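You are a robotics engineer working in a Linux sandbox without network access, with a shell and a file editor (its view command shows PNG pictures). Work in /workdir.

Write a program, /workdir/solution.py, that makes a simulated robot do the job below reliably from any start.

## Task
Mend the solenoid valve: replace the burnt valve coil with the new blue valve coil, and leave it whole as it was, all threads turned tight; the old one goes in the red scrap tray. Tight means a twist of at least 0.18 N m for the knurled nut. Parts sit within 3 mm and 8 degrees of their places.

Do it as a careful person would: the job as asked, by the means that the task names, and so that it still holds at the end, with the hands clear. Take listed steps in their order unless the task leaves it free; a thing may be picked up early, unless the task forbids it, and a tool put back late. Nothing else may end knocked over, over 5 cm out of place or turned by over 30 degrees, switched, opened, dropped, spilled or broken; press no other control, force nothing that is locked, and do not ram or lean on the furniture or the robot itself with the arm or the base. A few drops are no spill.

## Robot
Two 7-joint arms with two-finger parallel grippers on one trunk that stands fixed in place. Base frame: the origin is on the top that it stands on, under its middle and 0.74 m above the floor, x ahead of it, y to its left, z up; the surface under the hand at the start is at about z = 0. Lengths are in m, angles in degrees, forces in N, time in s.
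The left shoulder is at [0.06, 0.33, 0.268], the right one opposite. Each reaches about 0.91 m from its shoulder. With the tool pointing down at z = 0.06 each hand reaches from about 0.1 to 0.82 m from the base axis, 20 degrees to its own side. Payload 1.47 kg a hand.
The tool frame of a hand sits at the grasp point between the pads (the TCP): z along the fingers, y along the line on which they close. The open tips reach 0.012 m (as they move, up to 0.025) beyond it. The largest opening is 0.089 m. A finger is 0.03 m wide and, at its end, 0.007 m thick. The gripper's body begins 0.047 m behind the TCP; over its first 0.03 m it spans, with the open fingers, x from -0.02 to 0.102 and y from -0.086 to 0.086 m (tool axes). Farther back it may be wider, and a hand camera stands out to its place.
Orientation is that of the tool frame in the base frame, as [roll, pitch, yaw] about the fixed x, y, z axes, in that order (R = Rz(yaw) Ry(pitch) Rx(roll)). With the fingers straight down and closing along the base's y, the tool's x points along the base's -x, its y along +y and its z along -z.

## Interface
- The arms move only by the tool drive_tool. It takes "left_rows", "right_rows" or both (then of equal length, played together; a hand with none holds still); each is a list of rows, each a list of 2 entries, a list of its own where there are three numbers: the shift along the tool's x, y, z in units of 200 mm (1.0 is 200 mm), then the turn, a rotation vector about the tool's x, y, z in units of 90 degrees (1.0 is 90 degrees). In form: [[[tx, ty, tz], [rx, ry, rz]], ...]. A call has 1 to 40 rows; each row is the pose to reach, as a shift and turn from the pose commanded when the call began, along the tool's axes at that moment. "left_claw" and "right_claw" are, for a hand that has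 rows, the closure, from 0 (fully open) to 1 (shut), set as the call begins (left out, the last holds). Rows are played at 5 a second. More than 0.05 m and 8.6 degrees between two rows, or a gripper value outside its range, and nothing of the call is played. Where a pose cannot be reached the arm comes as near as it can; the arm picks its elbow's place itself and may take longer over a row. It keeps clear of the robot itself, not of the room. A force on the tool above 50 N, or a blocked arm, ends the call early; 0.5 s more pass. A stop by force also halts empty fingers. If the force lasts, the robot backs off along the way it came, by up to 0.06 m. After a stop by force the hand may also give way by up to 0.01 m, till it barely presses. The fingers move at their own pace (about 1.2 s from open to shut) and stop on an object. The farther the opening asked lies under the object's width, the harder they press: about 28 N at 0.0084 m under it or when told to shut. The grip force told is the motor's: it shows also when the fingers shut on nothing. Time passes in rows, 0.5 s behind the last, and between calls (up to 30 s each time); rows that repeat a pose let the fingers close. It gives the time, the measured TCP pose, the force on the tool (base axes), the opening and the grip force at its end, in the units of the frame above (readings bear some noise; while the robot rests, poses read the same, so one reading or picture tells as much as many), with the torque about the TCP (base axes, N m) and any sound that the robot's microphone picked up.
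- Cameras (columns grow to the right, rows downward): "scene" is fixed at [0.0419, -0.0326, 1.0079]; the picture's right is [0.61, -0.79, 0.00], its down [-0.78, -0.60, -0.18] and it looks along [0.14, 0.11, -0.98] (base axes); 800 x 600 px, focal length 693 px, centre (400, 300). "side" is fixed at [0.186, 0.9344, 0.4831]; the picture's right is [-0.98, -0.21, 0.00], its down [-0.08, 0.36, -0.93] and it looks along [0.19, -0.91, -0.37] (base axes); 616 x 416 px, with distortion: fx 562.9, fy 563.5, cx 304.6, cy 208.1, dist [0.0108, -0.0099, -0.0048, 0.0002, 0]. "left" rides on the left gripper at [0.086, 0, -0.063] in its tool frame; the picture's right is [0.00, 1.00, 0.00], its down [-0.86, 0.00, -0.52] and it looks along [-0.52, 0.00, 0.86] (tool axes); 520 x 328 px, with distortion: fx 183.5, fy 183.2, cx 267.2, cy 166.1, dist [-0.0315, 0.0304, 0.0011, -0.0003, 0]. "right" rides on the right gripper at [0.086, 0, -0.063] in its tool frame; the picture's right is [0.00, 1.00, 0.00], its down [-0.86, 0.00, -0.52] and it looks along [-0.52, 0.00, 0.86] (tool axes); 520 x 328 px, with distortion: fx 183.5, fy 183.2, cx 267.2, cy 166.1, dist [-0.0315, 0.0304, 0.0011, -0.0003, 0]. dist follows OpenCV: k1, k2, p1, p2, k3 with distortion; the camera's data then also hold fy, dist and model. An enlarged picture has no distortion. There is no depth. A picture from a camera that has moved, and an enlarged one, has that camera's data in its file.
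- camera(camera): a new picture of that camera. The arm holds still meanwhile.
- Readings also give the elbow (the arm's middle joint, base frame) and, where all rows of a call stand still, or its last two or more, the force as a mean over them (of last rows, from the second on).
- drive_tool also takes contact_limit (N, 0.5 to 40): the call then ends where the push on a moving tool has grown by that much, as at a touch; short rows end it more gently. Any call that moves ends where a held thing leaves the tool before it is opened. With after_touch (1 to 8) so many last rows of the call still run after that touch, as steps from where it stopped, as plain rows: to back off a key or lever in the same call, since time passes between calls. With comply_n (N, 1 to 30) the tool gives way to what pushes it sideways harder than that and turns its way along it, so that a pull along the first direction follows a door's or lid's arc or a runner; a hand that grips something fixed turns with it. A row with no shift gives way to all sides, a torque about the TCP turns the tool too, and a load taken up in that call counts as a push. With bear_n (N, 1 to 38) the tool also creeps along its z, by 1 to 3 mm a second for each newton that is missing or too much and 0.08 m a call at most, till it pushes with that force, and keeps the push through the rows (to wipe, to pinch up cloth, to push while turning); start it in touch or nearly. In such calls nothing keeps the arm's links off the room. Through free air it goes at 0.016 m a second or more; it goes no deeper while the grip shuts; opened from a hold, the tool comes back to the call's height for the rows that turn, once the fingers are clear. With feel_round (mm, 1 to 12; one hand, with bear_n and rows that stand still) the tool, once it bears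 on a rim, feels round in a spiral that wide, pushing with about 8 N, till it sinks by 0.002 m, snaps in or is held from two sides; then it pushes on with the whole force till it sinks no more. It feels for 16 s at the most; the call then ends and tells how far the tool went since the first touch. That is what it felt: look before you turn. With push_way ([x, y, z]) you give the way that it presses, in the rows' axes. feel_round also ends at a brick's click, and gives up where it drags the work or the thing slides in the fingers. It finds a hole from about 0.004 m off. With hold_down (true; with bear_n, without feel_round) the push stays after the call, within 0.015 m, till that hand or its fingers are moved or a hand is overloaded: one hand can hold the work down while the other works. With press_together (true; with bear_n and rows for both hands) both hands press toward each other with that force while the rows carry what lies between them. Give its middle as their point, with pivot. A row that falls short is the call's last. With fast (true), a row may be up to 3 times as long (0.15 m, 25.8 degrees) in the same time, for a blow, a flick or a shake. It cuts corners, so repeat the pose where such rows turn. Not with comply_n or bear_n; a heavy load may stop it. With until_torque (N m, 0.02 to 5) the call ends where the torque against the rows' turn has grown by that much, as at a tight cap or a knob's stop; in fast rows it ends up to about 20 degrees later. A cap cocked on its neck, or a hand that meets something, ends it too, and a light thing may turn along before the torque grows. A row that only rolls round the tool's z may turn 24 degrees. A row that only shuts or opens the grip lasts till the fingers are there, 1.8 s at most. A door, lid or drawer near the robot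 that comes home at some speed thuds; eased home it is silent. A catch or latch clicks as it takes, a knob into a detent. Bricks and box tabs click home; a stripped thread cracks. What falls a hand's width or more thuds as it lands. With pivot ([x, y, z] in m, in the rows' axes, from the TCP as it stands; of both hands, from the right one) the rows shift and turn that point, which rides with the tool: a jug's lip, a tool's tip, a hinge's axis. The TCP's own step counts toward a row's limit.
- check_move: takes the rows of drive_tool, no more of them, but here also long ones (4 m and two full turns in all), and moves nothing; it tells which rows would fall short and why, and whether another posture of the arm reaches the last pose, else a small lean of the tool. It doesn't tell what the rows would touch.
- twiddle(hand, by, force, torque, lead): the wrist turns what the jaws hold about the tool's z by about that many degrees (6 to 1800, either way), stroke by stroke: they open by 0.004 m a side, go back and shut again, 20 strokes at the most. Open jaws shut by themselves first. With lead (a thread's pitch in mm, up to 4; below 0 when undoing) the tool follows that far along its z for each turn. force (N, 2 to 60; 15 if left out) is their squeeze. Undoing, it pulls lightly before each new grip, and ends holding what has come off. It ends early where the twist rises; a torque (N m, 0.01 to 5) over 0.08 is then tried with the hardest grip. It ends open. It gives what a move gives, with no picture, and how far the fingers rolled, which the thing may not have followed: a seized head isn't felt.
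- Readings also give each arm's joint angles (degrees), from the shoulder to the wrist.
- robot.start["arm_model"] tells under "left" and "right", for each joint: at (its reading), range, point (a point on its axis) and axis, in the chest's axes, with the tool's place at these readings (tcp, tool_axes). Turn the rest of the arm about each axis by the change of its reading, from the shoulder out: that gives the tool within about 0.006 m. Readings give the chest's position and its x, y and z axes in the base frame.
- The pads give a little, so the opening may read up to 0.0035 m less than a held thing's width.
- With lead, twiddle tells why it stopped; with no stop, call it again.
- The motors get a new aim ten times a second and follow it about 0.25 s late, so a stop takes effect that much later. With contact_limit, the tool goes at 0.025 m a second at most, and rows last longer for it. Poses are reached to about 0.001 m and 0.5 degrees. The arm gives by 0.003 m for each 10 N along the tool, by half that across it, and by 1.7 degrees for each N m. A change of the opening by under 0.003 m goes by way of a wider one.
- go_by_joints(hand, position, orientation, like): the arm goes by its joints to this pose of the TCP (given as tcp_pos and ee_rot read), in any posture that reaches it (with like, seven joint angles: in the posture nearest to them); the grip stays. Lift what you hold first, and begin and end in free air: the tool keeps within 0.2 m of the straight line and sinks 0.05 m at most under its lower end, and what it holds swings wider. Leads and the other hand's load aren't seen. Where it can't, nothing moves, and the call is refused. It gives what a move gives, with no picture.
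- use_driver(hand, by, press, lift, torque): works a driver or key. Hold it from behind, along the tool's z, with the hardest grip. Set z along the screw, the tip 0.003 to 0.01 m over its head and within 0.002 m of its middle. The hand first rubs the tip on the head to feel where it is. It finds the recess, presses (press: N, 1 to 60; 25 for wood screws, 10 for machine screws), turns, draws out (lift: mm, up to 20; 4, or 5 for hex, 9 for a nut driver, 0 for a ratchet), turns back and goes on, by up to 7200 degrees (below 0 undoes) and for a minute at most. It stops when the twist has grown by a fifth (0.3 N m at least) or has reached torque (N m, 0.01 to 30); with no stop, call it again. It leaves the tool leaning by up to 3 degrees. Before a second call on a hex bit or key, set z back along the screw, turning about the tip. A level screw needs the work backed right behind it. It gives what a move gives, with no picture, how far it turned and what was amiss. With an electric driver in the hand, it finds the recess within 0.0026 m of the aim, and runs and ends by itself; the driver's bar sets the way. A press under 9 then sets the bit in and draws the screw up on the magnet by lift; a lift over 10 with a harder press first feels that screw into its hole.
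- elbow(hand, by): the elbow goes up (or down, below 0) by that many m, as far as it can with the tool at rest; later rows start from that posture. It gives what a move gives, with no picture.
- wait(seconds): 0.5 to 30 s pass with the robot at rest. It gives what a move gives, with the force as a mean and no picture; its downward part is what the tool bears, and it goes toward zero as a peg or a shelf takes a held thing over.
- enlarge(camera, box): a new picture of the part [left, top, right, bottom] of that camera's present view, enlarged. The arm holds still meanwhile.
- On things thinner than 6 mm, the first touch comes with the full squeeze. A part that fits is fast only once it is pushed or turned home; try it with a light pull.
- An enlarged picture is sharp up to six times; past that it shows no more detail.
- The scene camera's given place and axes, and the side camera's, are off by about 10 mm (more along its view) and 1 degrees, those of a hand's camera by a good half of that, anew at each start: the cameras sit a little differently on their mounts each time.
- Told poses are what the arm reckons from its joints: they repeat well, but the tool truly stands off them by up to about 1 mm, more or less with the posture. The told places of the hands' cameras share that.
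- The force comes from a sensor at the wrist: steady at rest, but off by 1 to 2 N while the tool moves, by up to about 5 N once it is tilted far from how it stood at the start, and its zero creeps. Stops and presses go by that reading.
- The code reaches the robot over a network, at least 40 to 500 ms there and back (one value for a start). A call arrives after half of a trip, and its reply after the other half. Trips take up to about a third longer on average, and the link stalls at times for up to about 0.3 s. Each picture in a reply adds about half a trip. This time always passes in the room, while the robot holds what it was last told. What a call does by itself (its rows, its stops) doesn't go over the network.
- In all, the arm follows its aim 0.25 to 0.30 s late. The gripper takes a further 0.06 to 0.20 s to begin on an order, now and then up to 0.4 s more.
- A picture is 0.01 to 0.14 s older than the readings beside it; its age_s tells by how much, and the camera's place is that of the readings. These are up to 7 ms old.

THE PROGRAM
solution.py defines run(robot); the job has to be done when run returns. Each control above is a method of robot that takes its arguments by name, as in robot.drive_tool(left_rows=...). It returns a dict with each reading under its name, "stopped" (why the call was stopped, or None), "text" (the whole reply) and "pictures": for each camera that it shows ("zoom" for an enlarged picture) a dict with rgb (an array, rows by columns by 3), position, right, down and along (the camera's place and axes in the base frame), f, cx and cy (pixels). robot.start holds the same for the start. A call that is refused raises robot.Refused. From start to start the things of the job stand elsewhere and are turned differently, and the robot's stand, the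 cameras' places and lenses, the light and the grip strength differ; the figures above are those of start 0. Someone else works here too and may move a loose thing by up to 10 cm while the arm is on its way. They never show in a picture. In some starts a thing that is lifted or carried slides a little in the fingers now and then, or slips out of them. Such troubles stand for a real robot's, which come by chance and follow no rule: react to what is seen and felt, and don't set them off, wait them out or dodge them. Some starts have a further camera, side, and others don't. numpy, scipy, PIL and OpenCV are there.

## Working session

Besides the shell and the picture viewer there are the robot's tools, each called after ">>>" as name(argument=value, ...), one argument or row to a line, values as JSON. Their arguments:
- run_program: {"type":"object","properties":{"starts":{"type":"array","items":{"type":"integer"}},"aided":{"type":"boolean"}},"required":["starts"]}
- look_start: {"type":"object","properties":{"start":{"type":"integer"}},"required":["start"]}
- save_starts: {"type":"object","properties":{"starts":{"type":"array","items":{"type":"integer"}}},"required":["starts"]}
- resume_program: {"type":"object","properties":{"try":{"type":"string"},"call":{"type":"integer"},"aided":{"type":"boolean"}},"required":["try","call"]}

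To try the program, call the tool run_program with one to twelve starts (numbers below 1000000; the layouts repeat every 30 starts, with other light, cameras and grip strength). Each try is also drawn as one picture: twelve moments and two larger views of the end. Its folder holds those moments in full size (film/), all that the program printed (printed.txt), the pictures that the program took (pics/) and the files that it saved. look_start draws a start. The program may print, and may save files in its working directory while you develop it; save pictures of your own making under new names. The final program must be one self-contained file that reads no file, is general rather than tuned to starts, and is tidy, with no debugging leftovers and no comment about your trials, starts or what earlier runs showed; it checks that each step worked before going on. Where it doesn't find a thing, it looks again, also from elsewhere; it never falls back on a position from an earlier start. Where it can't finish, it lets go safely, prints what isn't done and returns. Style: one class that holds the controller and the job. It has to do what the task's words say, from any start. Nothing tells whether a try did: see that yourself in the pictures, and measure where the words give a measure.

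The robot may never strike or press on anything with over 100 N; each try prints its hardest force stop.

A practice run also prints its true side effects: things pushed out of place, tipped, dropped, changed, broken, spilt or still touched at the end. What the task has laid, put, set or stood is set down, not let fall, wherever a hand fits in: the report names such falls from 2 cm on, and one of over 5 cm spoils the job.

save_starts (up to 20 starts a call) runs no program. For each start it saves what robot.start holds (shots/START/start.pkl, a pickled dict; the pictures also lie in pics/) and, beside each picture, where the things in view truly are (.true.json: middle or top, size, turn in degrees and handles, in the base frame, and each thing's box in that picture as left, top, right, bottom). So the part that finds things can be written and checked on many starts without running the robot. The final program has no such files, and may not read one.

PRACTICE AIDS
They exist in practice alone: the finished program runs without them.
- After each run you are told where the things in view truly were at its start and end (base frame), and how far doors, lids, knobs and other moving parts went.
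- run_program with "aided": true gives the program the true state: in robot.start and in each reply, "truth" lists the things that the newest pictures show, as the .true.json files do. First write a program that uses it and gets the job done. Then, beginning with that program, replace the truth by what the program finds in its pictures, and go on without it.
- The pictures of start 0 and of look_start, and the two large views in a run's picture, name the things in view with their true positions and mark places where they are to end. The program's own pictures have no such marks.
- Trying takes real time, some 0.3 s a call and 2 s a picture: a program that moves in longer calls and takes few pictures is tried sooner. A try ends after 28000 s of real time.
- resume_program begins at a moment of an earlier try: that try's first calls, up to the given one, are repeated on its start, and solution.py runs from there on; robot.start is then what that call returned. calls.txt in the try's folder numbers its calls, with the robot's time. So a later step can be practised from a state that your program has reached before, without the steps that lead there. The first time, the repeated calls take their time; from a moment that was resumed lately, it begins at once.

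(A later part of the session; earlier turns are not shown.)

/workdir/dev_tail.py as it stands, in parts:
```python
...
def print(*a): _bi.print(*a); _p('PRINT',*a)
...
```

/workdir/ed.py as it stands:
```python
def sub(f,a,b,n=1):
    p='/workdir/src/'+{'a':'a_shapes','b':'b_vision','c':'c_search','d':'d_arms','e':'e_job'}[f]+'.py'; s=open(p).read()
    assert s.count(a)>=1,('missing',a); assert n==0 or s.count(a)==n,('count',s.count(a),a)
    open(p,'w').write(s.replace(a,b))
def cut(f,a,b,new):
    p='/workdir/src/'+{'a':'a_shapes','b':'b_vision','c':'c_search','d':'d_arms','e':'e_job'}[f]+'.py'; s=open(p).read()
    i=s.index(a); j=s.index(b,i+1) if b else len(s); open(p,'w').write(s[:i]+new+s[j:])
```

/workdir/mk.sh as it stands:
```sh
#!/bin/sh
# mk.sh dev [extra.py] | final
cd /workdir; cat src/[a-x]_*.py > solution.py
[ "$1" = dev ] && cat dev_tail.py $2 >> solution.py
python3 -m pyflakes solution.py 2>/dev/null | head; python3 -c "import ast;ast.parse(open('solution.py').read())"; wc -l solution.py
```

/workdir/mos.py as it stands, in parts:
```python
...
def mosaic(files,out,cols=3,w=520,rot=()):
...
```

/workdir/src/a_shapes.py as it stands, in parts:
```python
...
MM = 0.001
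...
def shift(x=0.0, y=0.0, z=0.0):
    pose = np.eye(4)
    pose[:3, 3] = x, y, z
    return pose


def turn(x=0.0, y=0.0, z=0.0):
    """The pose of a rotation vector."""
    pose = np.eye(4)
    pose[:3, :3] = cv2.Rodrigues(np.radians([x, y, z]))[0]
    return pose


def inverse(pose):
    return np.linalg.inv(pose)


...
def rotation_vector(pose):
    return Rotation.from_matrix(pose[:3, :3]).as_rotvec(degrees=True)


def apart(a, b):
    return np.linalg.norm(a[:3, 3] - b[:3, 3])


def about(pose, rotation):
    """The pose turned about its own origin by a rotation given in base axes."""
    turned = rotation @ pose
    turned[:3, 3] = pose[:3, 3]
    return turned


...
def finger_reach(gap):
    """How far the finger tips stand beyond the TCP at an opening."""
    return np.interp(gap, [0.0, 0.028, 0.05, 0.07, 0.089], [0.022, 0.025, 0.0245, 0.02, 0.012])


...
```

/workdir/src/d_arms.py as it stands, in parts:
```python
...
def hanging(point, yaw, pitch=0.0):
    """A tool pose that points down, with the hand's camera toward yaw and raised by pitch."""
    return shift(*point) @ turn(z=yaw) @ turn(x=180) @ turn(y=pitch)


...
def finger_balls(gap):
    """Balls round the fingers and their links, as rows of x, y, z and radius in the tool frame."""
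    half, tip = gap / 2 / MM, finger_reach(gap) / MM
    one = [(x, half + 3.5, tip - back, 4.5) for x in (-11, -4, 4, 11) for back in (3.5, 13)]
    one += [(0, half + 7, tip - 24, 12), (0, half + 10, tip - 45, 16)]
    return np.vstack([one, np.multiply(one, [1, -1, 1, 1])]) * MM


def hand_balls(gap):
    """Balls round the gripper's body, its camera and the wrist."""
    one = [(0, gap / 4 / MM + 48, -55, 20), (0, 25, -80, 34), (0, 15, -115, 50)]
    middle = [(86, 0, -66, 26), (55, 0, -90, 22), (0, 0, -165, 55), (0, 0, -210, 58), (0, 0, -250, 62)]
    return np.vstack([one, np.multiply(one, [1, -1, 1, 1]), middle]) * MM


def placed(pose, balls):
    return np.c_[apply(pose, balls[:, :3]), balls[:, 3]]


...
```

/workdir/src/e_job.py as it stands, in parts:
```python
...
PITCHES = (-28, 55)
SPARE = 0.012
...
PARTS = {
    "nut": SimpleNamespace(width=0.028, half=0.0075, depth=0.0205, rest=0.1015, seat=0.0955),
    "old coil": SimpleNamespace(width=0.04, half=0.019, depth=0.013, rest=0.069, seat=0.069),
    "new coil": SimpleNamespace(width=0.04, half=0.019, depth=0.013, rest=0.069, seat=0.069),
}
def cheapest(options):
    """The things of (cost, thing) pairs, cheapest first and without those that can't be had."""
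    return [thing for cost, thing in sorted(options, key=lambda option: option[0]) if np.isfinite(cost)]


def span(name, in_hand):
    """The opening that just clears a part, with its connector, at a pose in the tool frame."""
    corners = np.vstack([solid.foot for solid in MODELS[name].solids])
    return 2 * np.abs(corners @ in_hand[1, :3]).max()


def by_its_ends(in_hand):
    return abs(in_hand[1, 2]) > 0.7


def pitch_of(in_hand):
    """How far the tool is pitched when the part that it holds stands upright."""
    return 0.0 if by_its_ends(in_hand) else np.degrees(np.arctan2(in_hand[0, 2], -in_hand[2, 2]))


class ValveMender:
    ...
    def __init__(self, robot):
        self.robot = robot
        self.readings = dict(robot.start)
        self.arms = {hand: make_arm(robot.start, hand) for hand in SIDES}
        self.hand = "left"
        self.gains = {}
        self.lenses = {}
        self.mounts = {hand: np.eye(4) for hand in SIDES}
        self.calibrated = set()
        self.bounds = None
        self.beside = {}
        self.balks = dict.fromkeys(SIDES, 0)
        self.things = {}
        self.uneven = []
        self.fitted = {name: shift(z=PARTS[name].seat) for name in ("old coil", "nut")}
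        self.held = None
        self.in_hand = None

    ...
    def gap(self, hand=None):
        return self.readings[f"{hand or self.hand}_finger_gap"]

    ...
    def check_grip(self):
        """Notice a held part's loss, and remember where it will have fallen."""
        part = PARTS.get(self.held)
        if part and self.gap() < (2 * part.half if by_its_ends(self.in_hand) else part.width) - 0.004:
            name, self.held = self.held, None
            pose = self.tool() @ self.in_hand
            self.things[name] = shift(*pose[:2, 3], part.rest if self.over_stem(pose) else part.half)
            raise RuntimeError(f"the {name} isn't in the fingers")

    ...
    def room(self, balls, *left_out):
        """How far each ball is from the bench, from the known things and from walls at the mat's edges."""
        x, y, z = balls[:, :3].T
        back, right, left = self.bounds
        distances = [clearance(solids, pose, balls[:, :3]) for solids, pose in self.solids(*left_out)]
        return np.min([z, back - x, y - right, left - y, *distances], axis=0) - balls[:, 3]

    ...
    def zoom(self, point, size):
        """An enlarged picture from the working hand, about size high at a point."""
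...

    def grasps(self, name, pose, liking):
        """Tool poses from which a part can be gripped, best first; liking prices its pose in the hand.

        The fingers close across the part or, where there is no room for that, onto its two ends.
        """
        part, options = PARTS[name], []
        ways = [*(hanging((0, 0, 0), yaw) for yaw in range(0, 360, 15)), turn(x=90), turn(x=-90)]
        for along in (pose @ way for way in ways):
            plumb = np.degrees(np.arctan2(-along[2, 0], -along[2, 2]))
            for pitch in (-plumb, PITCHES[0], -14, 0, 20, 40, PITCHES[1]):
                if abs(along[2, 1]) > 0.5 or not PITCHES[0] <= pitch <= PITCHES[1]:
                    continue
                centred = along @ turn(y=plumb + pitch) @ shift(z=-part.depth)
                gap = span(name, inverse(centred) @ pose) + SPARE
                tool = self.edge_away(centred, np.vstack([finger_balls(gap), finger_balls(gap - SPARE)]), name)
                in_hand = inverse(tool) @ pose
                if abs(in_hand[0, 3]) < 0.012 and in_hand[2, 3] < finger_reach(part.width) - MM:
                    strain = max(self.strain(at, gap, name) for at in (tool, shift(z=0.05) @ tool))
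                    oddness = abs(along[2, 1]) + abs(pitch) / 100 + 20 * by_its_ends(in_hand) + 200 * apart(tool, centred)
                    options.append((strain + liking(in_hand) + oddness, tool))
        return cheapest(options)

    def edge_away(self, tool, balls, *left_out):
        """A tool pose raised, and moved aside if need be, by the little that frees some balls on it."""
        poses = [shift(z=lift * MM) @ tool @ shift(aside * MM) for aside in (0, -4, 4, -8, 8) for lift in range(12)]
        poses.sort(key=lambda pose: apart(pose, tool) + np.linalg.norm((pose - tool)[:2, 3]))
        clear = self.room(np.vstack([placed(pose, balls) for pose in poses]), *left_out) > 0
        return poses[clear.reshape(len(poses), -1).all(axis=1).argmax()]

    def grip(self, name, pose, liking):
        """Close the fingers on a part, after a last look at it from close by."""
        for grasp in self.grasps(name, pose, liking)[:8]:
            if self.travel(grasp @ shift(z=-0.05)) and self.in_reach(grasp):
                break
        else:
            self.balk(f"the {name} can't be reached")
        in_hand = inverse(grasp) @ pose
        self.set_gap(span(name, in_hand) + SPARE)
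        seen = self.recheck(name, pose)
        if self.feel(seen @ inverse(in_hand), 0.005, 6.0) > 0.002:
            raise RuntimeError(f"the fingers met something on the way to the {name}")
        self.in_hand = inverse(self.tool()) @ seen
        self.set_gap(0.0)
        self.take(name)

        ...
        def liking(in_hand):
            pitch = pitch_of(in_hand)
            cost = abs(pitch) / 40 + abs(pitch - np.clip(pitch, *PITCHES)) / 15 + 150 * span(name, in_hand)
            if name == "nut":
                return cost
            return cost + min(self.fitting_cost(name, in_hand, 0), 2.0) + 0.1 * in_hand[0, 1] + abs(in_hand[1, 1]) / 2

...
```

View /workdir/pics/m.png

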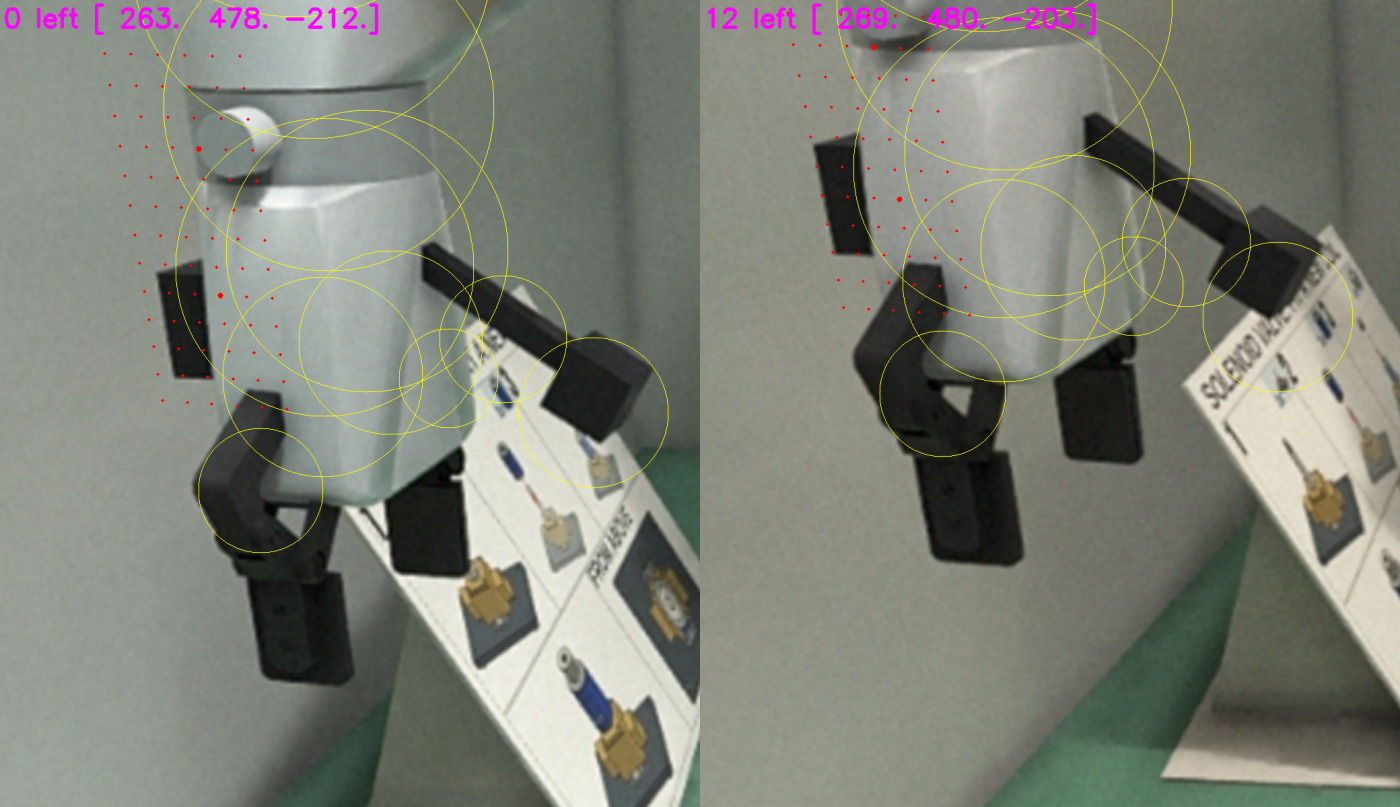

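```bash
cd /workdir && cp -r src src_bak3 && cat ed.py t18.py t17.py e5.py && python3 - <<'E'
from ed import *
sub('d','''    """Balls round the gripper's body, its camera and the wrist."""
    one = [(0, gap / 4 / MM + 48, -55, 20), (0, 25, -80, 34), (0, 15, -115, 50)]''','''    """Balls round the gripper's body, the box on its back, its camera and the wrist."""
    one = [(0, gap / 4 / MM + 48, -55, 20), (0, 25, -80, 34), (0, 15, -115, 50), (-40, 18, -93, 23)]''')
sub('e','''                gap = span(name, inverse(centred) @ pose) + SPARE
                tool = self.edge_away(centred, np.vstack([finger_balls(gap), finger_balls(gap - SPARE)]), name)
''','''                gap, shut = span(name, inverse(centred) @ pose) + SPARE, gripped_width(name, inverse(centred) @ pose)
                tool = self.edge_away(centred, np.vstack([finger_balls(at) for at in np.linspace(gap, shut, 3)]), name)
''')
sub('e','''def pitch_of(in_hand):''','''def gripped_width(name, in_hand):
    return 2 * PARTS[name].half if by_its_ends(in_hand) else PARTS[name].width


def pitch_of(in_hand):''')
sub('e','''        part = PARTS.get(self.held)
        if part and self.gap() < (2 * part.half if by_its_ends(self.in_hand) else part.width) - 0.004:
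            name, self.held = self.held, None
''','''        if self.held and self.gap() < gripped_width(self.held, self.in_hand) - 0.004:
            name, part, self.held = self.held, PARTS[self.held], None
''')
sub('e','''        self.uneven = []
''','''        self.uneven = []
        self.blocked = []
''')
sub('e','''                    options.append((strain + liking(in_hand) + oddness, tool))
''','''                    misses = sum(alike(tool, other) for other in self.blocked)
                    options.append((strain + liking(in_hand) + oddness + 15 * misses, tool))
''')
sub('e','''            raise RuntimeError(f"the fingers met something on the way to the {name}")
        self.in_hand''','''            self.blocked.append(grasp)
            raise RuntimeError(f"the hand met something on the way to the {name}")
        self.in_hand''')
sub('a','''def about(pose, rotation):''','''def alike(a, b):
    return apart(a, b) < 0.015 and np.linalg.norm(rotation_vector(inverse(a) @ b)) < 18


def about(pose, rotation):''')
E
```

```text
def sub(f,a,b,n=1):
    p='/workdir/src/'+{'a':'a_shapes','b':'b_vision','c':'c_search','d':'d_arms','e':'e_job'}[f]+'.py'; s=open(p).read()
    assert s.count(a)>=1,('missing',a); assert n==0 or s.count(a)==n,('count',s.count(a),a)
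    open(p,'w').write(s.replace(a,b))
def cut(f,a,b,new):
    p='/workdir/src/'+{'a':'a_shapes','b':'b_vision','c':'c_search','d':'d_arms','e':'e_job'}[f]+'.py'; s=open(p).read()
    i=s.index(a); j=s.index(b,i+1) if b else len(s); open(p,'w').write(s[:i]+new+s[j:])
# coverage of grasps over random resting poses, pushed against what is near
from dv import *
import sys
from multiprocessing import Pool
cv2.setNumThreads(1)
def one(k):
    rng=np.random.default_rng(k); j=job_true(k%30); name=['nut','new coil'][k//30%2]
    j.things.pop('new coil',None); j.things.pop('nut',None); j.things.pop('old coil',None)
    j.fitted={'new coil':shift(z=0.069)} if name=='nut' else {}
    V=j.things['valve']; fixed=np.vstack([MAST,*[[*a.points[0,:2],z,0.06] for a in j.arms.values() for z in(0,0.03)]])
    def pen(P):
        pts=apply(P,MODELS[name].edges.point); return min(*(clearance(s,p,pts).min() for s,p in j.solids()),between(np.c_[pts,pts[:,0]*0],fixed)+0.005,P[0,3]-0.03)
    while 1:
        tilt=rng.choice([0,90,180],p=[.4,.35,.25]); P=V@shift(*rng.normal(size=2)*0.08)@turn(z=rng.uniform(0,360))@turn(x=tilt)@turn(z=rng.uniform(100,260))
        P[2,3]-=apply(P,MODELS[name].edges.point)[:,2].min(); loc=(inverse(V)@P)[:3,3]
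        on=abs(loc[0])<0.07 and abs(loc[1])<0.05; P[2,3]+=0.0114*on
        if 'tray' in j.things and abs((inverse(j.things['tray'])@P)[:2,3]).max()<0.06: P[2,3]+=0.0042
        if pen(P)>0: break
    if rng.random()<0.5 and not on:
        d=shift(*unit(P[:2,3]-V[:2,3]+rng.normal(size=2)*0.05)*0.002)
        for _ in range(50):
            if pen(d@P)>0: P=d@P
    j.things[name]=P; n=0
    for j.hand in SIDES:
        n=len(j.grasps(name,P,lambda h:0))
        if n: break
    pts=apply(P,MODELS[name].edges.point); c={m:round(clearance(MODELS[m].solids,p,pts).min()*1000) for m,p in j.things.items() if m!=name}
    return n,(k,name,tilt,'plate' if on else '',(P[:2,3]*1000).round(),((inverse(V)@P)[:2,3]*1000).round(),{a:b for a,b in c.items() if b<25})
R=Pool(2).map(one,[int(a) for a in sys.argv[1:]] or range(360),4)
for n,r in R:
    if not n: print(*r)
print(sum(n==0 for n,r in R),len(R))
from dv import *
import sys,collections
for a in sys.argv[1:]:
    d=pickle.load(open(f'set/{a}.pkl','rb')); j=job_at(d['l'],d['hand'],d['s']); name=d['name']
    try: P=pickle.load(open(f'set/{a}.pose','rb'))
    except: 
        P,q=fit_part(name,np.array(d['t']['centre']),d['views'],j.solids(name),j.things['valve']); print(q); pickle.dump(P,open(f'set/{a}.pose','wb'))
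    j.things[name]=P
    pts=apply(P,MODELS[name].edges.point); pen={n:round(clearance(MODELS[n].solids,p,pts).min()*1000) for n,p in j.things.items() if n!=name}
    o=[]
    for j.hand in SIDES:
        t0=time.time(); G=j.grasps(name,P,lambda h:0); o.append((j.hand,len(G),round(time.time()-t0,1)))
    print(a,name,pr(P),{k:v for k,v in pen.items() if v<50},o)
def run(robot):
    b=B(robot); M=robot.start['arm_model']
    def jump(h,p,R,q3=0):
        p=np.array(p,float); q=ik(M[h],h,p,R,q3); t0=b.r['time_s']
        print('want',h,p,None if q is None else q.round(1))
        try:
            b.take(robot.go_by_joints(hand=h,position=p.tolist(),orientation=Rot.from_matrix(R).as_euler('xyz',degrees=True).tolist(),like=q.tolist()))
        except robot.Refused as e: print('REFUSED',e); return False
        b.show(h,'  got %.1f'%(b.r['time_s']-t0)); return True
    def check(h,d,n=20):
        p,R=b.pose(h); rows=[[(R.T@d*k/n/0.2).tolist(),[0,0,0]] for k in range(1,n+1)]
        t=robot.check_move(**{h+'_rows':rows})['text']
        import re
        m=re.search(r'\(row (\d+): ([^;]*)',t)
        print('   check',p,d,'ok' if not m else (p+np.array(d)*(int(m[1])-1)/n,m[2]))
    for h in('left','right'):
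        p,R=b.pose(h); b.move(h,[0.30,p[1],0.33],Rot.from_euler('y',25,degrees=True).as_matrix()@R)
    for c in ('left','right','scene','side'): b.pic(c,'survey')
    jump('right',[0.33,-0.33,0.35],down(0))
    h='left'
    for z in (0.03,0.1,0.16):
        for rho in (0,90,-90,140,-140):
            if jump(h,[0.33,0.52,0.16],down(35+rho)):
                b.move(h,[0.33,0.52,z],tag='  dn'); check(h,np.array([-0.27,-0.19,0])*0.7,23); b.move(h,[0.33,0.52,0.16],tag='  dn')
    for rho in (-160,-120,-90,-45,0,90,130):
        if jump(h,[0.153,0.032,0.18],down(-73+rho)): check(h,[0,0,-0.15],15)
    jump(h,[0.3,-0.23,0.16],down(-60))
    jump(h,[0.33,0.45,0.35],down(20))
    h='right'
    for P in ([0.11,0.22],[0.191,0.162],[0.227,0.295]):
        for yaw in (-60,0,90,180):
            if jump(h,P+[0.16],down(yaw)): check(h,[0,0,-0.13],13)
    b.dump()
```

```bash
cd /workdir && diff -r src_bak3 src; ./mk.sh final; (time timeout 560 python3 t18.py) 2>&1 | tail -30
```

```text
diff -r src_bak3/a_shapes.py src/a_shapes.py
66a67,70
> def alike(a, b):
>     return apart(a, b) < 0.015 and np.linalg.norm(rotation_vector(inverse(a) @ b)) < 18
> 
> 
diff -r src_bak3/d_arms.py src/d_arms.py
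66,67c66,67
<     """Balls round the gripper's body, its camera and the wrist."""
<     one = [(0, gap / 4 / MM + 48, -55, 20), (0, 25, -80, 34), (0, 15, -115, 50)]
---
>     """Balls round the gripper's body, the box on its back, its camera and the wrist."""
>     one = [(0, gap / 4 / MM + 48, -55, 20), (0, 25, -80, 34), (0, 15, -115, 50), (-40, 18, -93, 23)]
diff -r src_bak3/e_job.py src/e_job.py
35a36,39
> def gripped_width(name, in_hand):
>     return 2 * PARTS[name].half if by_its_ends(in_hand) else PARTS[name].width
> 
> 
57a62
>         self.blocked = []
89,91c94,95
<         part = PARTS.get(self.held)
<         if part and self.gap() < (2 * part.half if by_its_ends(self.in_hand) else part.width) - 0.004:
<             name, self.held = self.held, None
---
>         if self.held and self.gap() < gripped_width(self.held, self.in_hand) - 0.004:
>             name, part, self.held = self.held, PARTS[self.held], None
461,462c465,466
<                 gap = span(name, inverse(centred) @ pose) + SPARE
<                 tool = self.edge_away(centred, np.vstack([finger_balls(gap), finger_balls(gap - SPARE)]), name)
---
>                 gap, shut = span(name, inverse(centred) @ pose) + SPARE, gripped_width(name, inverse(centred) @ pose)
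>                 tool = self.edge_away(centred, np.vstack([finger_balls(at) for at in np.linspace(gap, shut, 3)]), name)
467c471,472
<                     options.append((strain + liking(in_hand) + oddness, tool))
---
>                     misses = sum(alike(tool, other) for other in self.blocked)
>                     options.append((strain + liking(in_hand) + oddness + 15 * misses, tool))
488c493,494
<             raise RuntimeError(f"the fingers met something on the way to the {name}")
---
>             self.blocked.append(grasp)
>             raise RuntimeError(f"the hand met something on the way to the {name}")
1591 solution.py
2 nut 0 plate [167. 209.] [-42. -33.] {'valve': 0}
47 new coil 90  [ 74. -28.] [  13. -220.] {}
61 nut 0 plate [112.  -3.] [ 29. -45.] {'valve': 0}
63 nut 90  [282. -34.] [ 192. -135.] {'tray': 0}
94 new coil 90  [69. 33.] [  45. -132.] {}
108 new coil 0  [ 71. -23.] [ 124. -185.] {}
144 nut 0  [392.  73.] [-73.  67.] {'leaflet': 1, 'valve': 4}
183 nut 180  [473. 163.] [23. 81.] {'leaflet': 7, 'valve': 18}
226 new coil 90  [74. 17.] [ 175. -192.] {}
243 nut 90  [487. 187.] [ 1. 99.] {'leaflet': 0}
244 nut 0  [60. 20.] [  59. -138.] {}
253 nut 0  [430.  72.] [-10.  69.] {'valve': 5}
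333 new coil 180  [356.  -5.] [173. -57.] {'tray': 0}
334 new coil 90  [72. 13.] [  63. -124.] {}
14 360

real	7m32.298s
user	14m31.279s
sys	0m22.900s
```

```bash
cd /workdir && python3 - <<'E'
from ed import *
cut('e','    def grasps(self, name, pose, liking):','    def grip(self, name, pose, liking):','''    def grasps(self, name, pose, liking):
        """Tool poses from which a part can be gripped, best first; liking prices its pose in the hand.

        The fingers close across the part or, where there is no room for that, onto its two ends.
        """
        options = []
        ways = [*(hanging((0, 0, 0), yaw) for yaw in range(0, 360, 15)), turn(x=90), turn(x=-90)]
        for along in (pose @ way for way in ways):
            plumb = np.degrees(np.arctan2(-along[2, 0], -along[2, 2]))
            for pitch in (-plumb, PITCHES[0], -14, 0, 20, 40, PITCHES[1]):
                if abs(along[2, 1]) > 0.5 or not PITCHES[0] <= pitch <= PITCHES[1]:
                    continue
                centred = along @ turn(y=plumb + pitch) @ shift(z=-PARTS[name].depth)
                tool = self.edge_away(centred, name, pose)
                if tool is not None:
                    in_hand = inverse(tool) @ pose
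                    gap = span(name, in_hand) + SPARE
                    strain = max(self.strain(at, gap, name) for at in (tool, shift(z=0.05) @ tool))
                    oddness = abs(along[2, 1]) + abs(pitch) / 100 + 200 * apart(tool, centred)
                    doubt = 20 * by_its_ends(in_hand) + 15 * sum(alike(tool, other) for other in self.blocked)
                    options.append((strain + liking(in_hand) + oddness + doubt, tool))
        return cheapest(options)

    def edge_away(self, tool, name, pose):
        """A grasp of a part, raised and moved aside by the little that lets the fingers close freely; or None."""
        in_hand = inverse(tool) @ pose
        gaps = np.linspace(span(name, in_hand) + SPARE, gripped_width(name, in_hand), 3)
        balls = np.vstack([finger_balls(gap) for gap in gaps])
        tools = [shift(z=lift * MM) @ tool @ shift(aside * MM) for aside in (0, -4, 4, -8, 8) for lift in range(12)]
        free = self.room(np.vstack([placed(moved, balls) for moved in tools]), name).reshape(len(tools), -1) > 0
        tools = sorted(itertools.compress(tools, free.all(axis=1)),
                       key=lambda moved: apart(moved, tool) + np.linalg.norm((moved - tool)[:2, 3]))
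        for moved in tools:
            across, _, beyond = (inverse(moved) @ pose)[:3, 3]
            if abs(across) < 0.012 and beyond < finger_reach(gaps[-1]) - MM:
                return moved
        return None

''')
E
./mk.sh final; cat t7.py | head -30
```

```text
1599 solution.py
from dv import *
for s in range(30):
    j=job_true(s); o=f'{s:2d}'
    for n,z in(('valve',0.14),('tray',0.07),('new coil',0.08)):
        if n not in j.things: continue
        p=j.things[n][:2,3]; o+=f' {n[0].upper()}({p[0]*100:.0f},{p[1]*100:.0f})'
        for h in SIDES:
            j.hand=h; c=sorted(j.strain(hanging((*p,z),y),0.04) for y in range(0,360,45))
            o+=' %.1f'%c[0]
            if n=='valve': o+='/%.1f'%min(j.stroke_strain(hanging((*p,0.15),y),1) for y in range(0,360,30))
    print(o)
```

>>> run_program(
  starts=[120,121,122,123,125,127,128,131,134,146,148,149],
)

```text
start 120: the program ran to its end; ended at 786 s after 239 calls; force stops 0; side effects: none; picture: runs/022_start120/film.png
truly, at the start (base frame, m): solenoid valve middle [0.186, 0.078, 0.049], turned -105.0 degrees; blue valve coil middle [0.311, 0.31, 0.018], turned 108.0 degrees; knurled nut middle [0.186, 0.078, 0.095], turned -105.0 degrees; burnt valve coil middle [0.182, 0.079, 0.069], turned -105.0 degrees; red scrap tray top [0.241, -0.117, 0.004], turned 95.0 degrees; valve leaflet middle [0.539, 0.079, 0.133], turned -82.0 degrees; spares board middle [0.233, 0.286, 0.005], turned -74.0 degrees; red scrap tray middle [0.241, -0.117, 0.015], turned -85.0 degrees
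truly, at the end (base frame, m): solenoid valve middle [0.185, 0.078, 0.049], turned -105.0 degrees; blue valve coil middle [0.182, 0.079, 0.069], turned -105.0 degrees; knurled nut middle [0.185, 0.078, 0.095], turned -144.0 degrees; burnt valve coil middle [0.237, -0.116, 0.023], turned -120.0 degrees; red scrap tray top [0.241, -0.117, 0.004], turned 95.0 degrees; spares board middle [0.233, 0.286, 0.005], turned -74.0 degrees
The valve is mended.

start 121: the program ran to its end; ended at 1073 s after 418 calls; force stops 0; side effects: none; picture: runs/022_start121/film.png
truly, at the start (base frame, m): solenoid valve middle [0.153, 0.032, 0.049], turned -82.0 degrees; blue valve coil middle [0.227, 0.295, 0.019], turned -84.0 degrees; knurled nut middle [0.153, 0.032, 0.095], turned -82.0 degrees; burnt valve coil middle [0.149, 0.031, 0.069], turned -82.0 degrees; red scrap tray top [0.159, -0.143, 0.004], turned 83.0 degrees; valve leaflet middle [0.458, 0.087, 0.133], turned -87.0 degrees; spares board middle [0.174, 0.232, 0.005], turned -102.0 degrees
truly, at the end (base frame, m): solenoid valve middle [0.153, 0.034, 0.049], turned -82.0 degrees; blue valve coil middle [0.149, 0.033, 0.069], turned -81.0 degrees; knurled nut middle [0.153, 0.034, 0.095], turned -100.0 degrees; burnt valve coil middle [0.153, -0.137, 0.023], turned -150.0 degrees; red scrap tray top [0.159, -0.143, 0.004], turned 83.0 degrees
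fit_nut: the nut has moved
fit_nut: the new coil isn't seen upright on its seat
fit_nut: the new coil isn't seen upright on its seat
fit_nut: the new coil isn't seen upright on its seat
fit_nut: the new coil isn't seen upright on its seat
fit_nut: the new coil isn't seen upright on its seat
The valve is mended.

start 122: the program ran to its end; ended at 624 s after 214 calls; force stops 0; side effects: none; picture: runs/022_start122/film.png
truly, at the start (base frame, m): solenoid valve middle [0.191, 0.162, 0.049], turned -101.0 degrees; blue valve coil middle [0.22, 0.331, 0.024], turned 13.0 degrees; knurled nut middle [0.191, 0.162, 0.095], turned -101.0 degrees; burnt valve coil middle [0.188, 0.163, 0.069], turned -101.0 degrees; red scrap tray top [0.175, -0.06, 0.004], turned 76.0 degrees; valve leaflet middle [0.463, 0.314, 0.133], turned -84.0 degrees; spares board middle [0.195, 0.392, 0.005], turned -80.0 degrees; red scrap tray middle [0.175, -0.06, 0.015], turned -104.0 degrees
truly, at the end (base frame, m): solenoid valve middle [0.191, 0.165, 0.049], turned -101.0 degrees; blue valve coil middle [0.188, 0.166, 0.069], turned -101.0 degrees; knurled nut middle [0.191, 0.165, 0.095], turned -96.0 degrees; burnt valve coil middle [0.171, -0.058, 0.023], turned -119.0 degrees; red scrap tray top [0.175, -0.06, 0.004], turned 76.0 degrees; valve leaflet middle [0.463, 0.314, 0.133], turned -84.0 degrees; spares board middle [0.195, 0.392, 0.005], turned -80.0 degrees
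The valve is mended.

start 123: the program ran to its end; ended at 782 s after 267 calls; force stops 0; side effects: none; picture: runs/022_start123/film.png
truly, at the start (base frame, m): solenoid valve middle [0.389, 0.174, 0.049], turned -82.0 degrees; blue valve coil middle [0.385, 0.451, 0.019], turned 75.0 degrees; knurled nut middle [0.389, 0.174, 0.095], turned -82.0 degrees; burnt valve coil middle [0.385, 0.173, 0.069], turned -82.0 degrees; red scrap tray top [0.344, -0.053, 0.004], turned 111.0 degrees; red scrap tray middle [0.344, -0.053, 0.015], turned -69.0 degrees; spares board middle [0.302, 0.423, 0.005], turned -99.0 degrees; valve leaflet middle [0.588, 0.204, 0.133], turned -86.0 degrees
truly, at the end (base frame, m): solenoid valve middle [0.389, 0.174, 0.049], turned -82.0 degrees; blue valve coil middle [0.386, 0.174, 0.069], turned -81.0 degrees; knurled nut middle [0.389, 0.174, 0.095], turned -109.0 degrees; burnt valve coil middle [0.341, -0.056, 0.023], turned -90.0 degrees; red scrap tray top [0.344, -0.053, 0.004], turned 111.0 degrees; spares board middle [0.301, 0.425, 0.005], turned -99.0 degrees; valve leaflet middle [0.588, 0.204, 0.133], turned -86.0 degrees; red scrap tray middle [0.344, -0.053, 0.015], turned -69.0 degrees
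fit_new_coil: the new coil isn't in the fingers
The valve is mended.

start 125: the program ran to its end; ended at 616 s after 215 calls; force stops 0; side effects: none; picture: runs/022_start125/film.png
truly, at the start (base frame, m): solenoid valve middle [0.34, 0.129, 0.049], turned -96.0 degrees; blue valve coil middle [0.225, 0.037, 0.019], turned -167.0 degrees; knurled nut middle [0.34, 0.129, 0.095], turned -96.0 degrees; burnt valve coil middle [0.336, 0.129, 0.069], turned -96.0 degrees; red scrap tray top [0.276, -0.146, 0.004], turned 73.0 degrees; valve leaflet middle [0.548, 0.145, 0.133], turned -95.0 degrees; spares board middle [0.268, 0.313, 0.005], turned -83.0 degrees; red scrap tray middle [0.276, -0.146, 0.015], turned -107.0 degrees
truly, at the end (base frame, m): solenoid valve middle [0.339, 0.13, 0.049], turned -96.0 degrees; blue valve coil middle [0.336, 0.13, 0.069], turned -95.0 degrees; knurled nut middle [0.339, 0.13, 0.095], turned -147.0 degrees; burnt valve coil middle [0.268, -0.148, 0.023], turned -90.0 degrees; red scrap tray top [0.276, -0.146, 0.004], turned 73.0 degrees; spares board middle [0.268, 0.313, 0.005], turned -83.0 degrees; red scrap tray middle [0.276, -0.146, 0.015], turned -107.0 degrees
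The valve is mended.

start 127: the program ran to its end; ended at 694 s after 213 calls; force stops 0; side effects: none; picture: runs/022_start127/film.png
truly, at the start (base frame, m): solenoid valve middle [0.24, 0.195, 0.049], turned -117.0 degrees; blue valve coil middle [0.359, 0.441, 0.024], turned 152.0 degrees; knurled nut middle [0.24, 0.195, 0.095], turned -117.0 degrees; burnt valve coil middle [0.236, 0.196, 0.069], turned -117.0 degrees; red scrap tray top [0.259, -0.017, 0.004], turned 121.0 degrees; spares board middle [0.307, 0.379, 0.005], turned -88.0 degrees; valve leaflet middle [0.558, 0.313, 0.133], turned -76.0 degrees; red scrap tray middle [0.259, -0.017, 0.015], turned -59.0 degrees
truly, at the end (base frame, m): solenoid valve middle [0.24, 0.195, 0.049], turned -119.0 degrees; blue valve coil middle [0.236, 0.197, 0.069], turned -118.0 degrees; knurled nut middle [0.24, 0.195, 0.095], turned -146.0 degrees; burnt valve coil middle [0.256, -0.018, 0.023], turned -120.0 degrees; red scrap tray top [0.259, -0.017, 0.004], turned 121.0 degrees; spares board middle [0.307, 0.379, 0.005], turned -88.0 degrees; valve leaflet middle [0.558, 0.313, 0.133], turned -76.0 degrees
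The valve is mended.

start 128: the program ran to its end; ended at 720 s after 222 calls; force stops 0; side effects: none; picture: runs/022_start128/film.png
truly, at the start (base frame, m): solenoid valve middle [0.314, -0.052, 0.049], turned -84.0 degrees; blue valve coil middle [0.243, 0.28, 0.024], turned -131.0 degrees; knurled nut middle [0.314, -0.052, 0.095], turned -84.0 degrees; burnt valve coil middle [0.31, -0.053, 0.069], turned -84.0 degrees; red scrap tray top [0.314, -0.232, 0.004], turned 71.0 degrees; valve leaflet middle [0.539, -0.067, 0.133], turned -95.0 degrees; spares board middle [0.221, 0.212, 0.005], turned -89.0 degrees; red scrap tray middle [0.314, -0.232, 0.015], turned -109.0 degrees
truly, at the end (base frame, m): solenoid valve middle [0.314, -0.052, 0.049], turned -84.0 degrees; blue valve coil middle [0.311, -0.052, 0.069], turned -84.0 degrees; knurled nut middle [0.314, -0.052, 0.095], turned 11.0 degrees; burnt valve coil middle [0.309, -0.232, 0.023], turned -90.0 degrees; red scrap tray top [0.314, -0.232, 0.004], turned 71.0 degrees; red scrap tray middle [0.314, -0.232, 0.015], turned -109.0 degrees; spares board middle [0.221, 0.212, 0.005], turned -89.0 degrees
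The valve is mended.

start 131: the program ran to its end; ended at 1191 s after 485 calls; force stops 0; side effects: none; picture: runs/022_start131/film.png
truly, at the start (base frame, m): solenoid valve middle [0.158, 0.04, 0.049], turned -114.0 degrees; blue valve coil middle [0.229, 0.215, 0.019], turned 71.0 degrees; knurled nut middle [0.158, 0.04, 0.095], turned -114.0 degrees; burnt valve coil middle [0.155, 0.042, 0.069], turned -114.0 degrees; valve leaflet middle [0.59, 0.146, 0.133], turned -97.0 degrees; spares board middle [0.305, 0.198, 0.005], turned -96.0 degrees; red scrap tray middle [0.281, -0.19, 0.015], turned -116.0 degrees
truly, at the end (base frame, m): solenoid valve middle [0.158, 0.041, 0.049], turned -114.0 degrees; blue valve coil middle [0.155, 0.042, 0.069], turned -113.0 degrees; knurled nut middle [0.158, 0.041, 0.095], turned 153.0 degrees; burnt valve coil middle [0.298, -0.201, 0.023], turned -75.0 degrees; red scrap tray top [0.295, -0.201, 0.004], turned 66.0 degrees; red scrap tray middle [0.295, -0.201, 0.015], turned -114.0 degrees; spares board middle [0.305, 0.198, 0.005], turned -96.0 degrees
scrap_old_coil: the old coil isn't in the fingers
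scrap_old_coil: the old coil isn't in the fingers
scrap_old_coil: the old coil can't be reached
scrap_old_coil: the old coil can't be reached
scrap_old_coil: the old coil can't be reached
scrap_old_coil: there is no way to where the hand is needed
scrap_old_coil: a move fell short: out of reach
scrap_old_coil: a move fell short: out of reach
scrap_old_coil: the old coil isn't in the fingers
fit_new_coil: the new coil has moved
fit_nut: the new coil isn't seen upright on its seat
The valve is mended.

start 134: the program ran to its end; ended at 620 s after 214 calls; force stops 0; side effects: none; picture: runs/022_start134/film.png
truly, at the start (base frame, m): solenoid valve middle [0.317, 0.029, 0.049], turned -120.0 degrees; blue valve coil middle [0.309, 0.253, 0.024], turned -26.0 degrees; knurled nut middle [0.317, 0.029, 0.095], turned -120.0 degrees; burnt valve coil middle [0.313, 0.031, 0.069], turned -120.0 degrees; red scrap tray top [0.246, -0.215, 0.004], turned 106.0 degrees; valve leaflet middle [0.521, -0.056, 0.133], turned -91.0 degrees; spares board middle [0.227, 0.236, 0.005], turned -112.0 degrees; red scrap tray middle [0.246, -0.215, 0.015], turned -74.0 degrees
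truly, at the end (base frame, m): solenoid valve middle [0.317, 0.03, 0.049], turned -120.0 degrees; blue valve coil middle [0.314, 0.032, 0.069], turned -120.0 degrees; knurled nut middle [0.317, 0.03, 0.095], turned 33.0 degrees; burnt valve coil middle [0.243, -0.213, 0.023], turned -120.0 degrees; red scrap tray top [0.246, -0.215, 0.004], turned 106.0 degrees; spares board middle [0.227, 0.236, 0.005], turned -112.0 degrees; red scrap tray middle [0.246, -0.215, 0.015], turned -74.0 degrees
The valve is mended.

start 146: the program ran to its end; ended at 682 s after 211 calls; force stops 0; side effects: none; picture: runs/022_start146/film.png
truly, at the start (base frame, m): solenoid valve middle [0.174, -0.199, 0.049], turned -30.0 degrees; blue valve coil middle [0.307, 0.13, 0.024], turned 71.0 degrees; knurled nut middle [0.174, -0.199, 0.095], turned -30.0 degrees; burnt valve coil middle [0.173, -0.202, 0.069], turned -30.0 degrees; red scrap tray top [0.357, -0.4, 0.004], turned 86.0 degrees; valve leaflet middle [0.595, -0.217, 0.133], turned -91.0 degrees; spares board middle [0.334, 0.059, 0.005], turned -94.0 degrees; red scrap tray middle [0.357, -0.4, 0.015], turned -94.0 degrees
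truly, at the end (base frame, m): solenoid valve middle [0.174, -0.199, 0.049], turned -30.0 degrees; blue valve coil middle [0.173, -0.202, 0.069], turned -30.0 degrees; knurled nut middle [0.174, -0.199, 0.095], turned -72.0 degrees; burnt valve coil middle [0.349, -0.403, 0.023], turned -30.0 degrees; red scrap tray top [0.357, -0.4, 0.004], turned 86.0 degrees; red scrap tray middle [0.357, -0.4, 0.015], turned -94.0 degrees; valve leaflet middle [0.595, -0.217, 0.133], turned -91.0 degrees; spares board middle [0.334, 0.058, 0.005], turned -94.0 degrees
The valve is mended.

start 148: the program ran to its end; ended at 659 s after 230 calls; force stops 0; side effects: none; picture: runs/022_start148/film.png
truly, at the start (base frame, m): solenoid valve middle [0.236, 0.061, 0.049], turned -84.0 degrees; blue valve coil middle [0.297, 0.239, 0.024], turned -64.0 degrees; knurled nut middle [0.236, 0.061, 0.095], turned -84.0 degrees; burnt valve coil middle [0.232, 0.061, 0.069], turned -84.0 degrees; red scrap tray top [0.373, -0.182, 0.004], turned 112.0 degrees; red scrap tray middle [0.373, -0.182, 0.015], turned -68.0 degrees; valve leaflet middle [0.582, 0.155, 0.133], turned -86.0 degrees; spares board middle [0.363, 0.279, 0.005], turned -56.0 degrees
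truly, at the end (base frame, m): solenoid valve middle [0.236, 0.063, 0.049], turned -84.0 degrees; blue valve coil middle [0.233, 0.063, 0.069], turned -83.0 degrees; knurled nut middle [0.236, 0.063, 0.095], turned -126.0 degrees; burnt valve coil middle [0.368, -0.184, 0.023], turned -87.0 degrees; red scrap tray top [0.373, -0.182, 0.004], turned 112.0 degrees; spares board middle [0.363, 0.279, 0.005], turned -56.0 degrees; red scrap tray middle [0.373, -0.182, 0.015], turned -68.0 degrees
The valve is mended.

start 149: the program ran to its end; ended at 667 s after 231 calls; force stops 0; side effects: none; picture: runs/022_start149/film.png
truly, at the start (base frame, m): solenoid valve middle [0.263, 0.145, 0.049], turned -52.0 degrees; blue valve coil middle [0.298, 0.267, 0.026], turned 99.0 degrees; knurled nut middle [0.263, 0.145, 0.095], turned -52.0 degrees; burnt valve coil middle [0.26, 0.143, 0.069], turned -52.0 degrees; red scrap tray top [0.34, -0.117, 0.004], turned 89.0 degrees; valve leaflet middle [0.55, 0.2, 0.133], turned -99.0 degrees; red scrap tray middle [0.34, -0.117, 0.015], turned -91.0 degrees; spares board middle [0.323, 0.335, 0.005], turned -70.0 degrees
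truly, at the end (base frame, m): solenoid valve middle [0.262, 0.147, 0.049], turned -52.0 degrees; blue valve coil middle [0.259, 0.144, 0.069], turned -52.0 degrees; knurled nut middle [0.262, 0.147, 0.095], turned -30.0 degrees; burnt valve coil middle [0.344, -0.118, 0.023], turned -60.0 degrees; red scrap tray top [0.34, -0.117, 0.004], turned 89.0 degrees; spares board middle [0.323, 0.335, 0.005], turned -70.0 degrees; red scrap tray middle [0.34, -0.117, 0.015], turned -91.0 degrees; valve leaflet middle [0.55, 0.2, 0.133], turned -99.0 degrees
scrap_old_coil: the old coil isn't in the fingers
The valve is mended.
```

```bash
cd /workdir && cp solution.py solution_ok1.py && ls runs/022_start121 && ls runs/022_start121/pics | wc -l && ls runs/022_start121/pics | tail -12 && tail -75 runs/022_start121/calls.txt | cut -c1-150
```

```text
calls.txt
film
film.png
pics
printed.txt
solution.py
384
442_zoom.json
442_zoom.png
445_zoom.json
445_zoom.png
446_zoom.json
446_zoom.png
450_zoom.json
450_zoom.png
451_zoom.json
451_zoom.png
452_zoom.json
452_zoom.png
344 917.8 s enlarge
345 918.2 s enlarge
346 920.9 s wait
347 925.0 s go_by_joints
348 926.7 s drive_tool
349 926.9 s enlarge
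350 927.2 s enlarge
351 929.6 s drive_tool
352 929.8 s enlarge
353 930.0 s enlarge
354 931.2 s drive_tool
355 943.9 s twiddle
356 945.9 s drive_tool
357 947.2 s go_by_joints
358 947.4 s enlarge
359 947.6 s enlarge
360 950.0 s drive_tool
361 950.2 s enlarge
362 950.5 s enlarge
363 951.6 s drive_tool
364 964.2 s twiddle
365 966.1 s drive_tool
366 967.4 s go_by_joints
367 967.6 s enlarge
368 967.9 s enlarge
369 970.3 s drive_tool
370 970.5 s enlarge
371 970.8 s enlarge
372 971.9 s drive_tool
373 984.5 s twiddle
374 984.7 s enlarge
375 985.0 s enlarge
376 987.1 s drive_tool
377 988.9 s drive_tool
378 992.6 s go_by_joints
379 992.8 s enlarge
380 993.1 s enlarge
381 993.4 s enlarge
382 996.2 s wait
383 1000.5 s go_by_joints
384 1002.0 s drive_tool
385 1002.2 s enlarge
386 1002.5 s enlarge
387 1004.9 s drive_tool
388 1005.1 s enlarge
389 1005.4 s enlarge
390 1006.6 s drive_tool
391 1018.9 s twiddle
392 1020.9 s drive_tool
393 1022.3 s go_by_joints
394 1022.5 s enlarge
395 1022.8 s enlarge
396 1025.1 s drive_tool
397 1025.3 s enlarge
398 1025.6 s enlarge
399 1026.8 s drive_tool
400 1039.3 s twiddle
401 1041.2 s drive_tool
402 1042.6 s go_by_joints
403 1042.8 s enlarge
404 1043.0 s enlarge
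405 1045.4 s drive_tool
406 1045.6 s enlarge
407 1045.9 s enlarge
408 1047.0 s drive_tool
409 1059.7 s twiddle
410 1059.9 s enlarge
411 1060.2 s enlarge
412 1062.3 s drive_tool
413 1064.1 s drive_tool
414 1067.8 s go_by_joints
415 1068.0 s enlarge
416 1068.3 s enlarge
417 1068.7 s enlarge
418 1072.5 s go_by_joints
```

```bash
cd /workdir && python3 - <<'E'
import glob,json,cv2,mos
fs=sorted(glob.glob('runs/022_start121/pics/*zoom.png'))
calls=[l.split() for l in open('runs/022_start121/calls.txt') if l.split()[0].isdigit()]
en=[i for i,c in enumerate(calls) if c[-1]=='enlarge']
print(len(fs),len(en))
ims=[]
for k,i in enumerate(en):
    if calls[i-1][-1]=='enlarge' and calls[i-2][-1]=='enlarge' and calls[i-3][-1]=='go_by_joints' and len(fs)==len(en):
        im=cv2.imread(fs[k]); cv2.putText(im,calls[i][0]+' '+calls[i+1][-1],(5,30),0,1,(0,255,255),2); ims.append(im)
print(len(ims)); mos.mosaic(ims[-9:],'pics/m.png',3,480)
E
```

```text
181 181
9
```

View /workdir/pics/m.png

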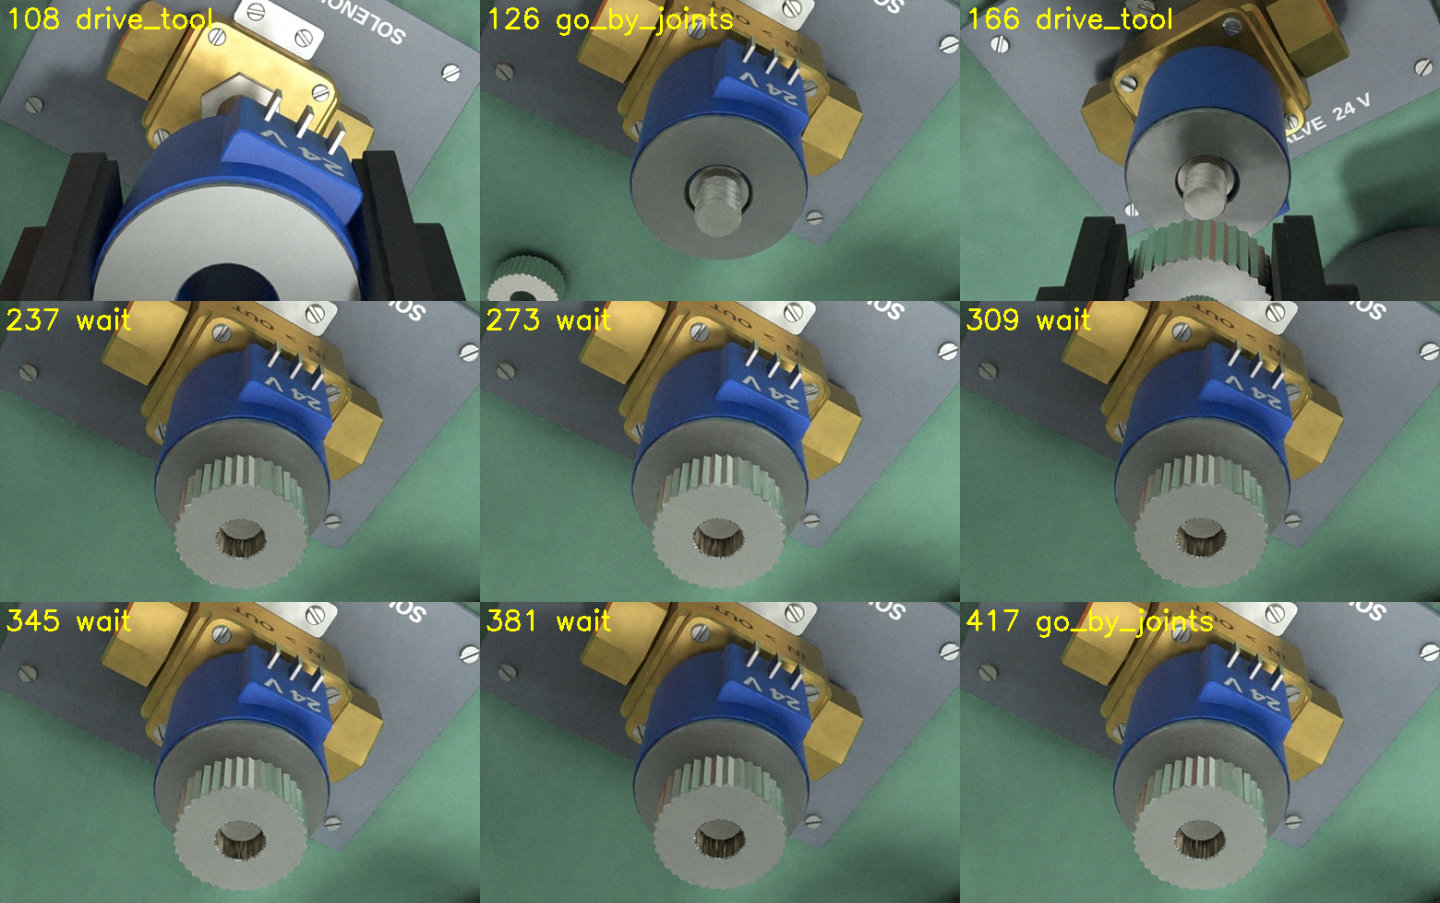

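```bash
cd /workdir && ./mk.sh dev
```

```text
1673 solution.py
```

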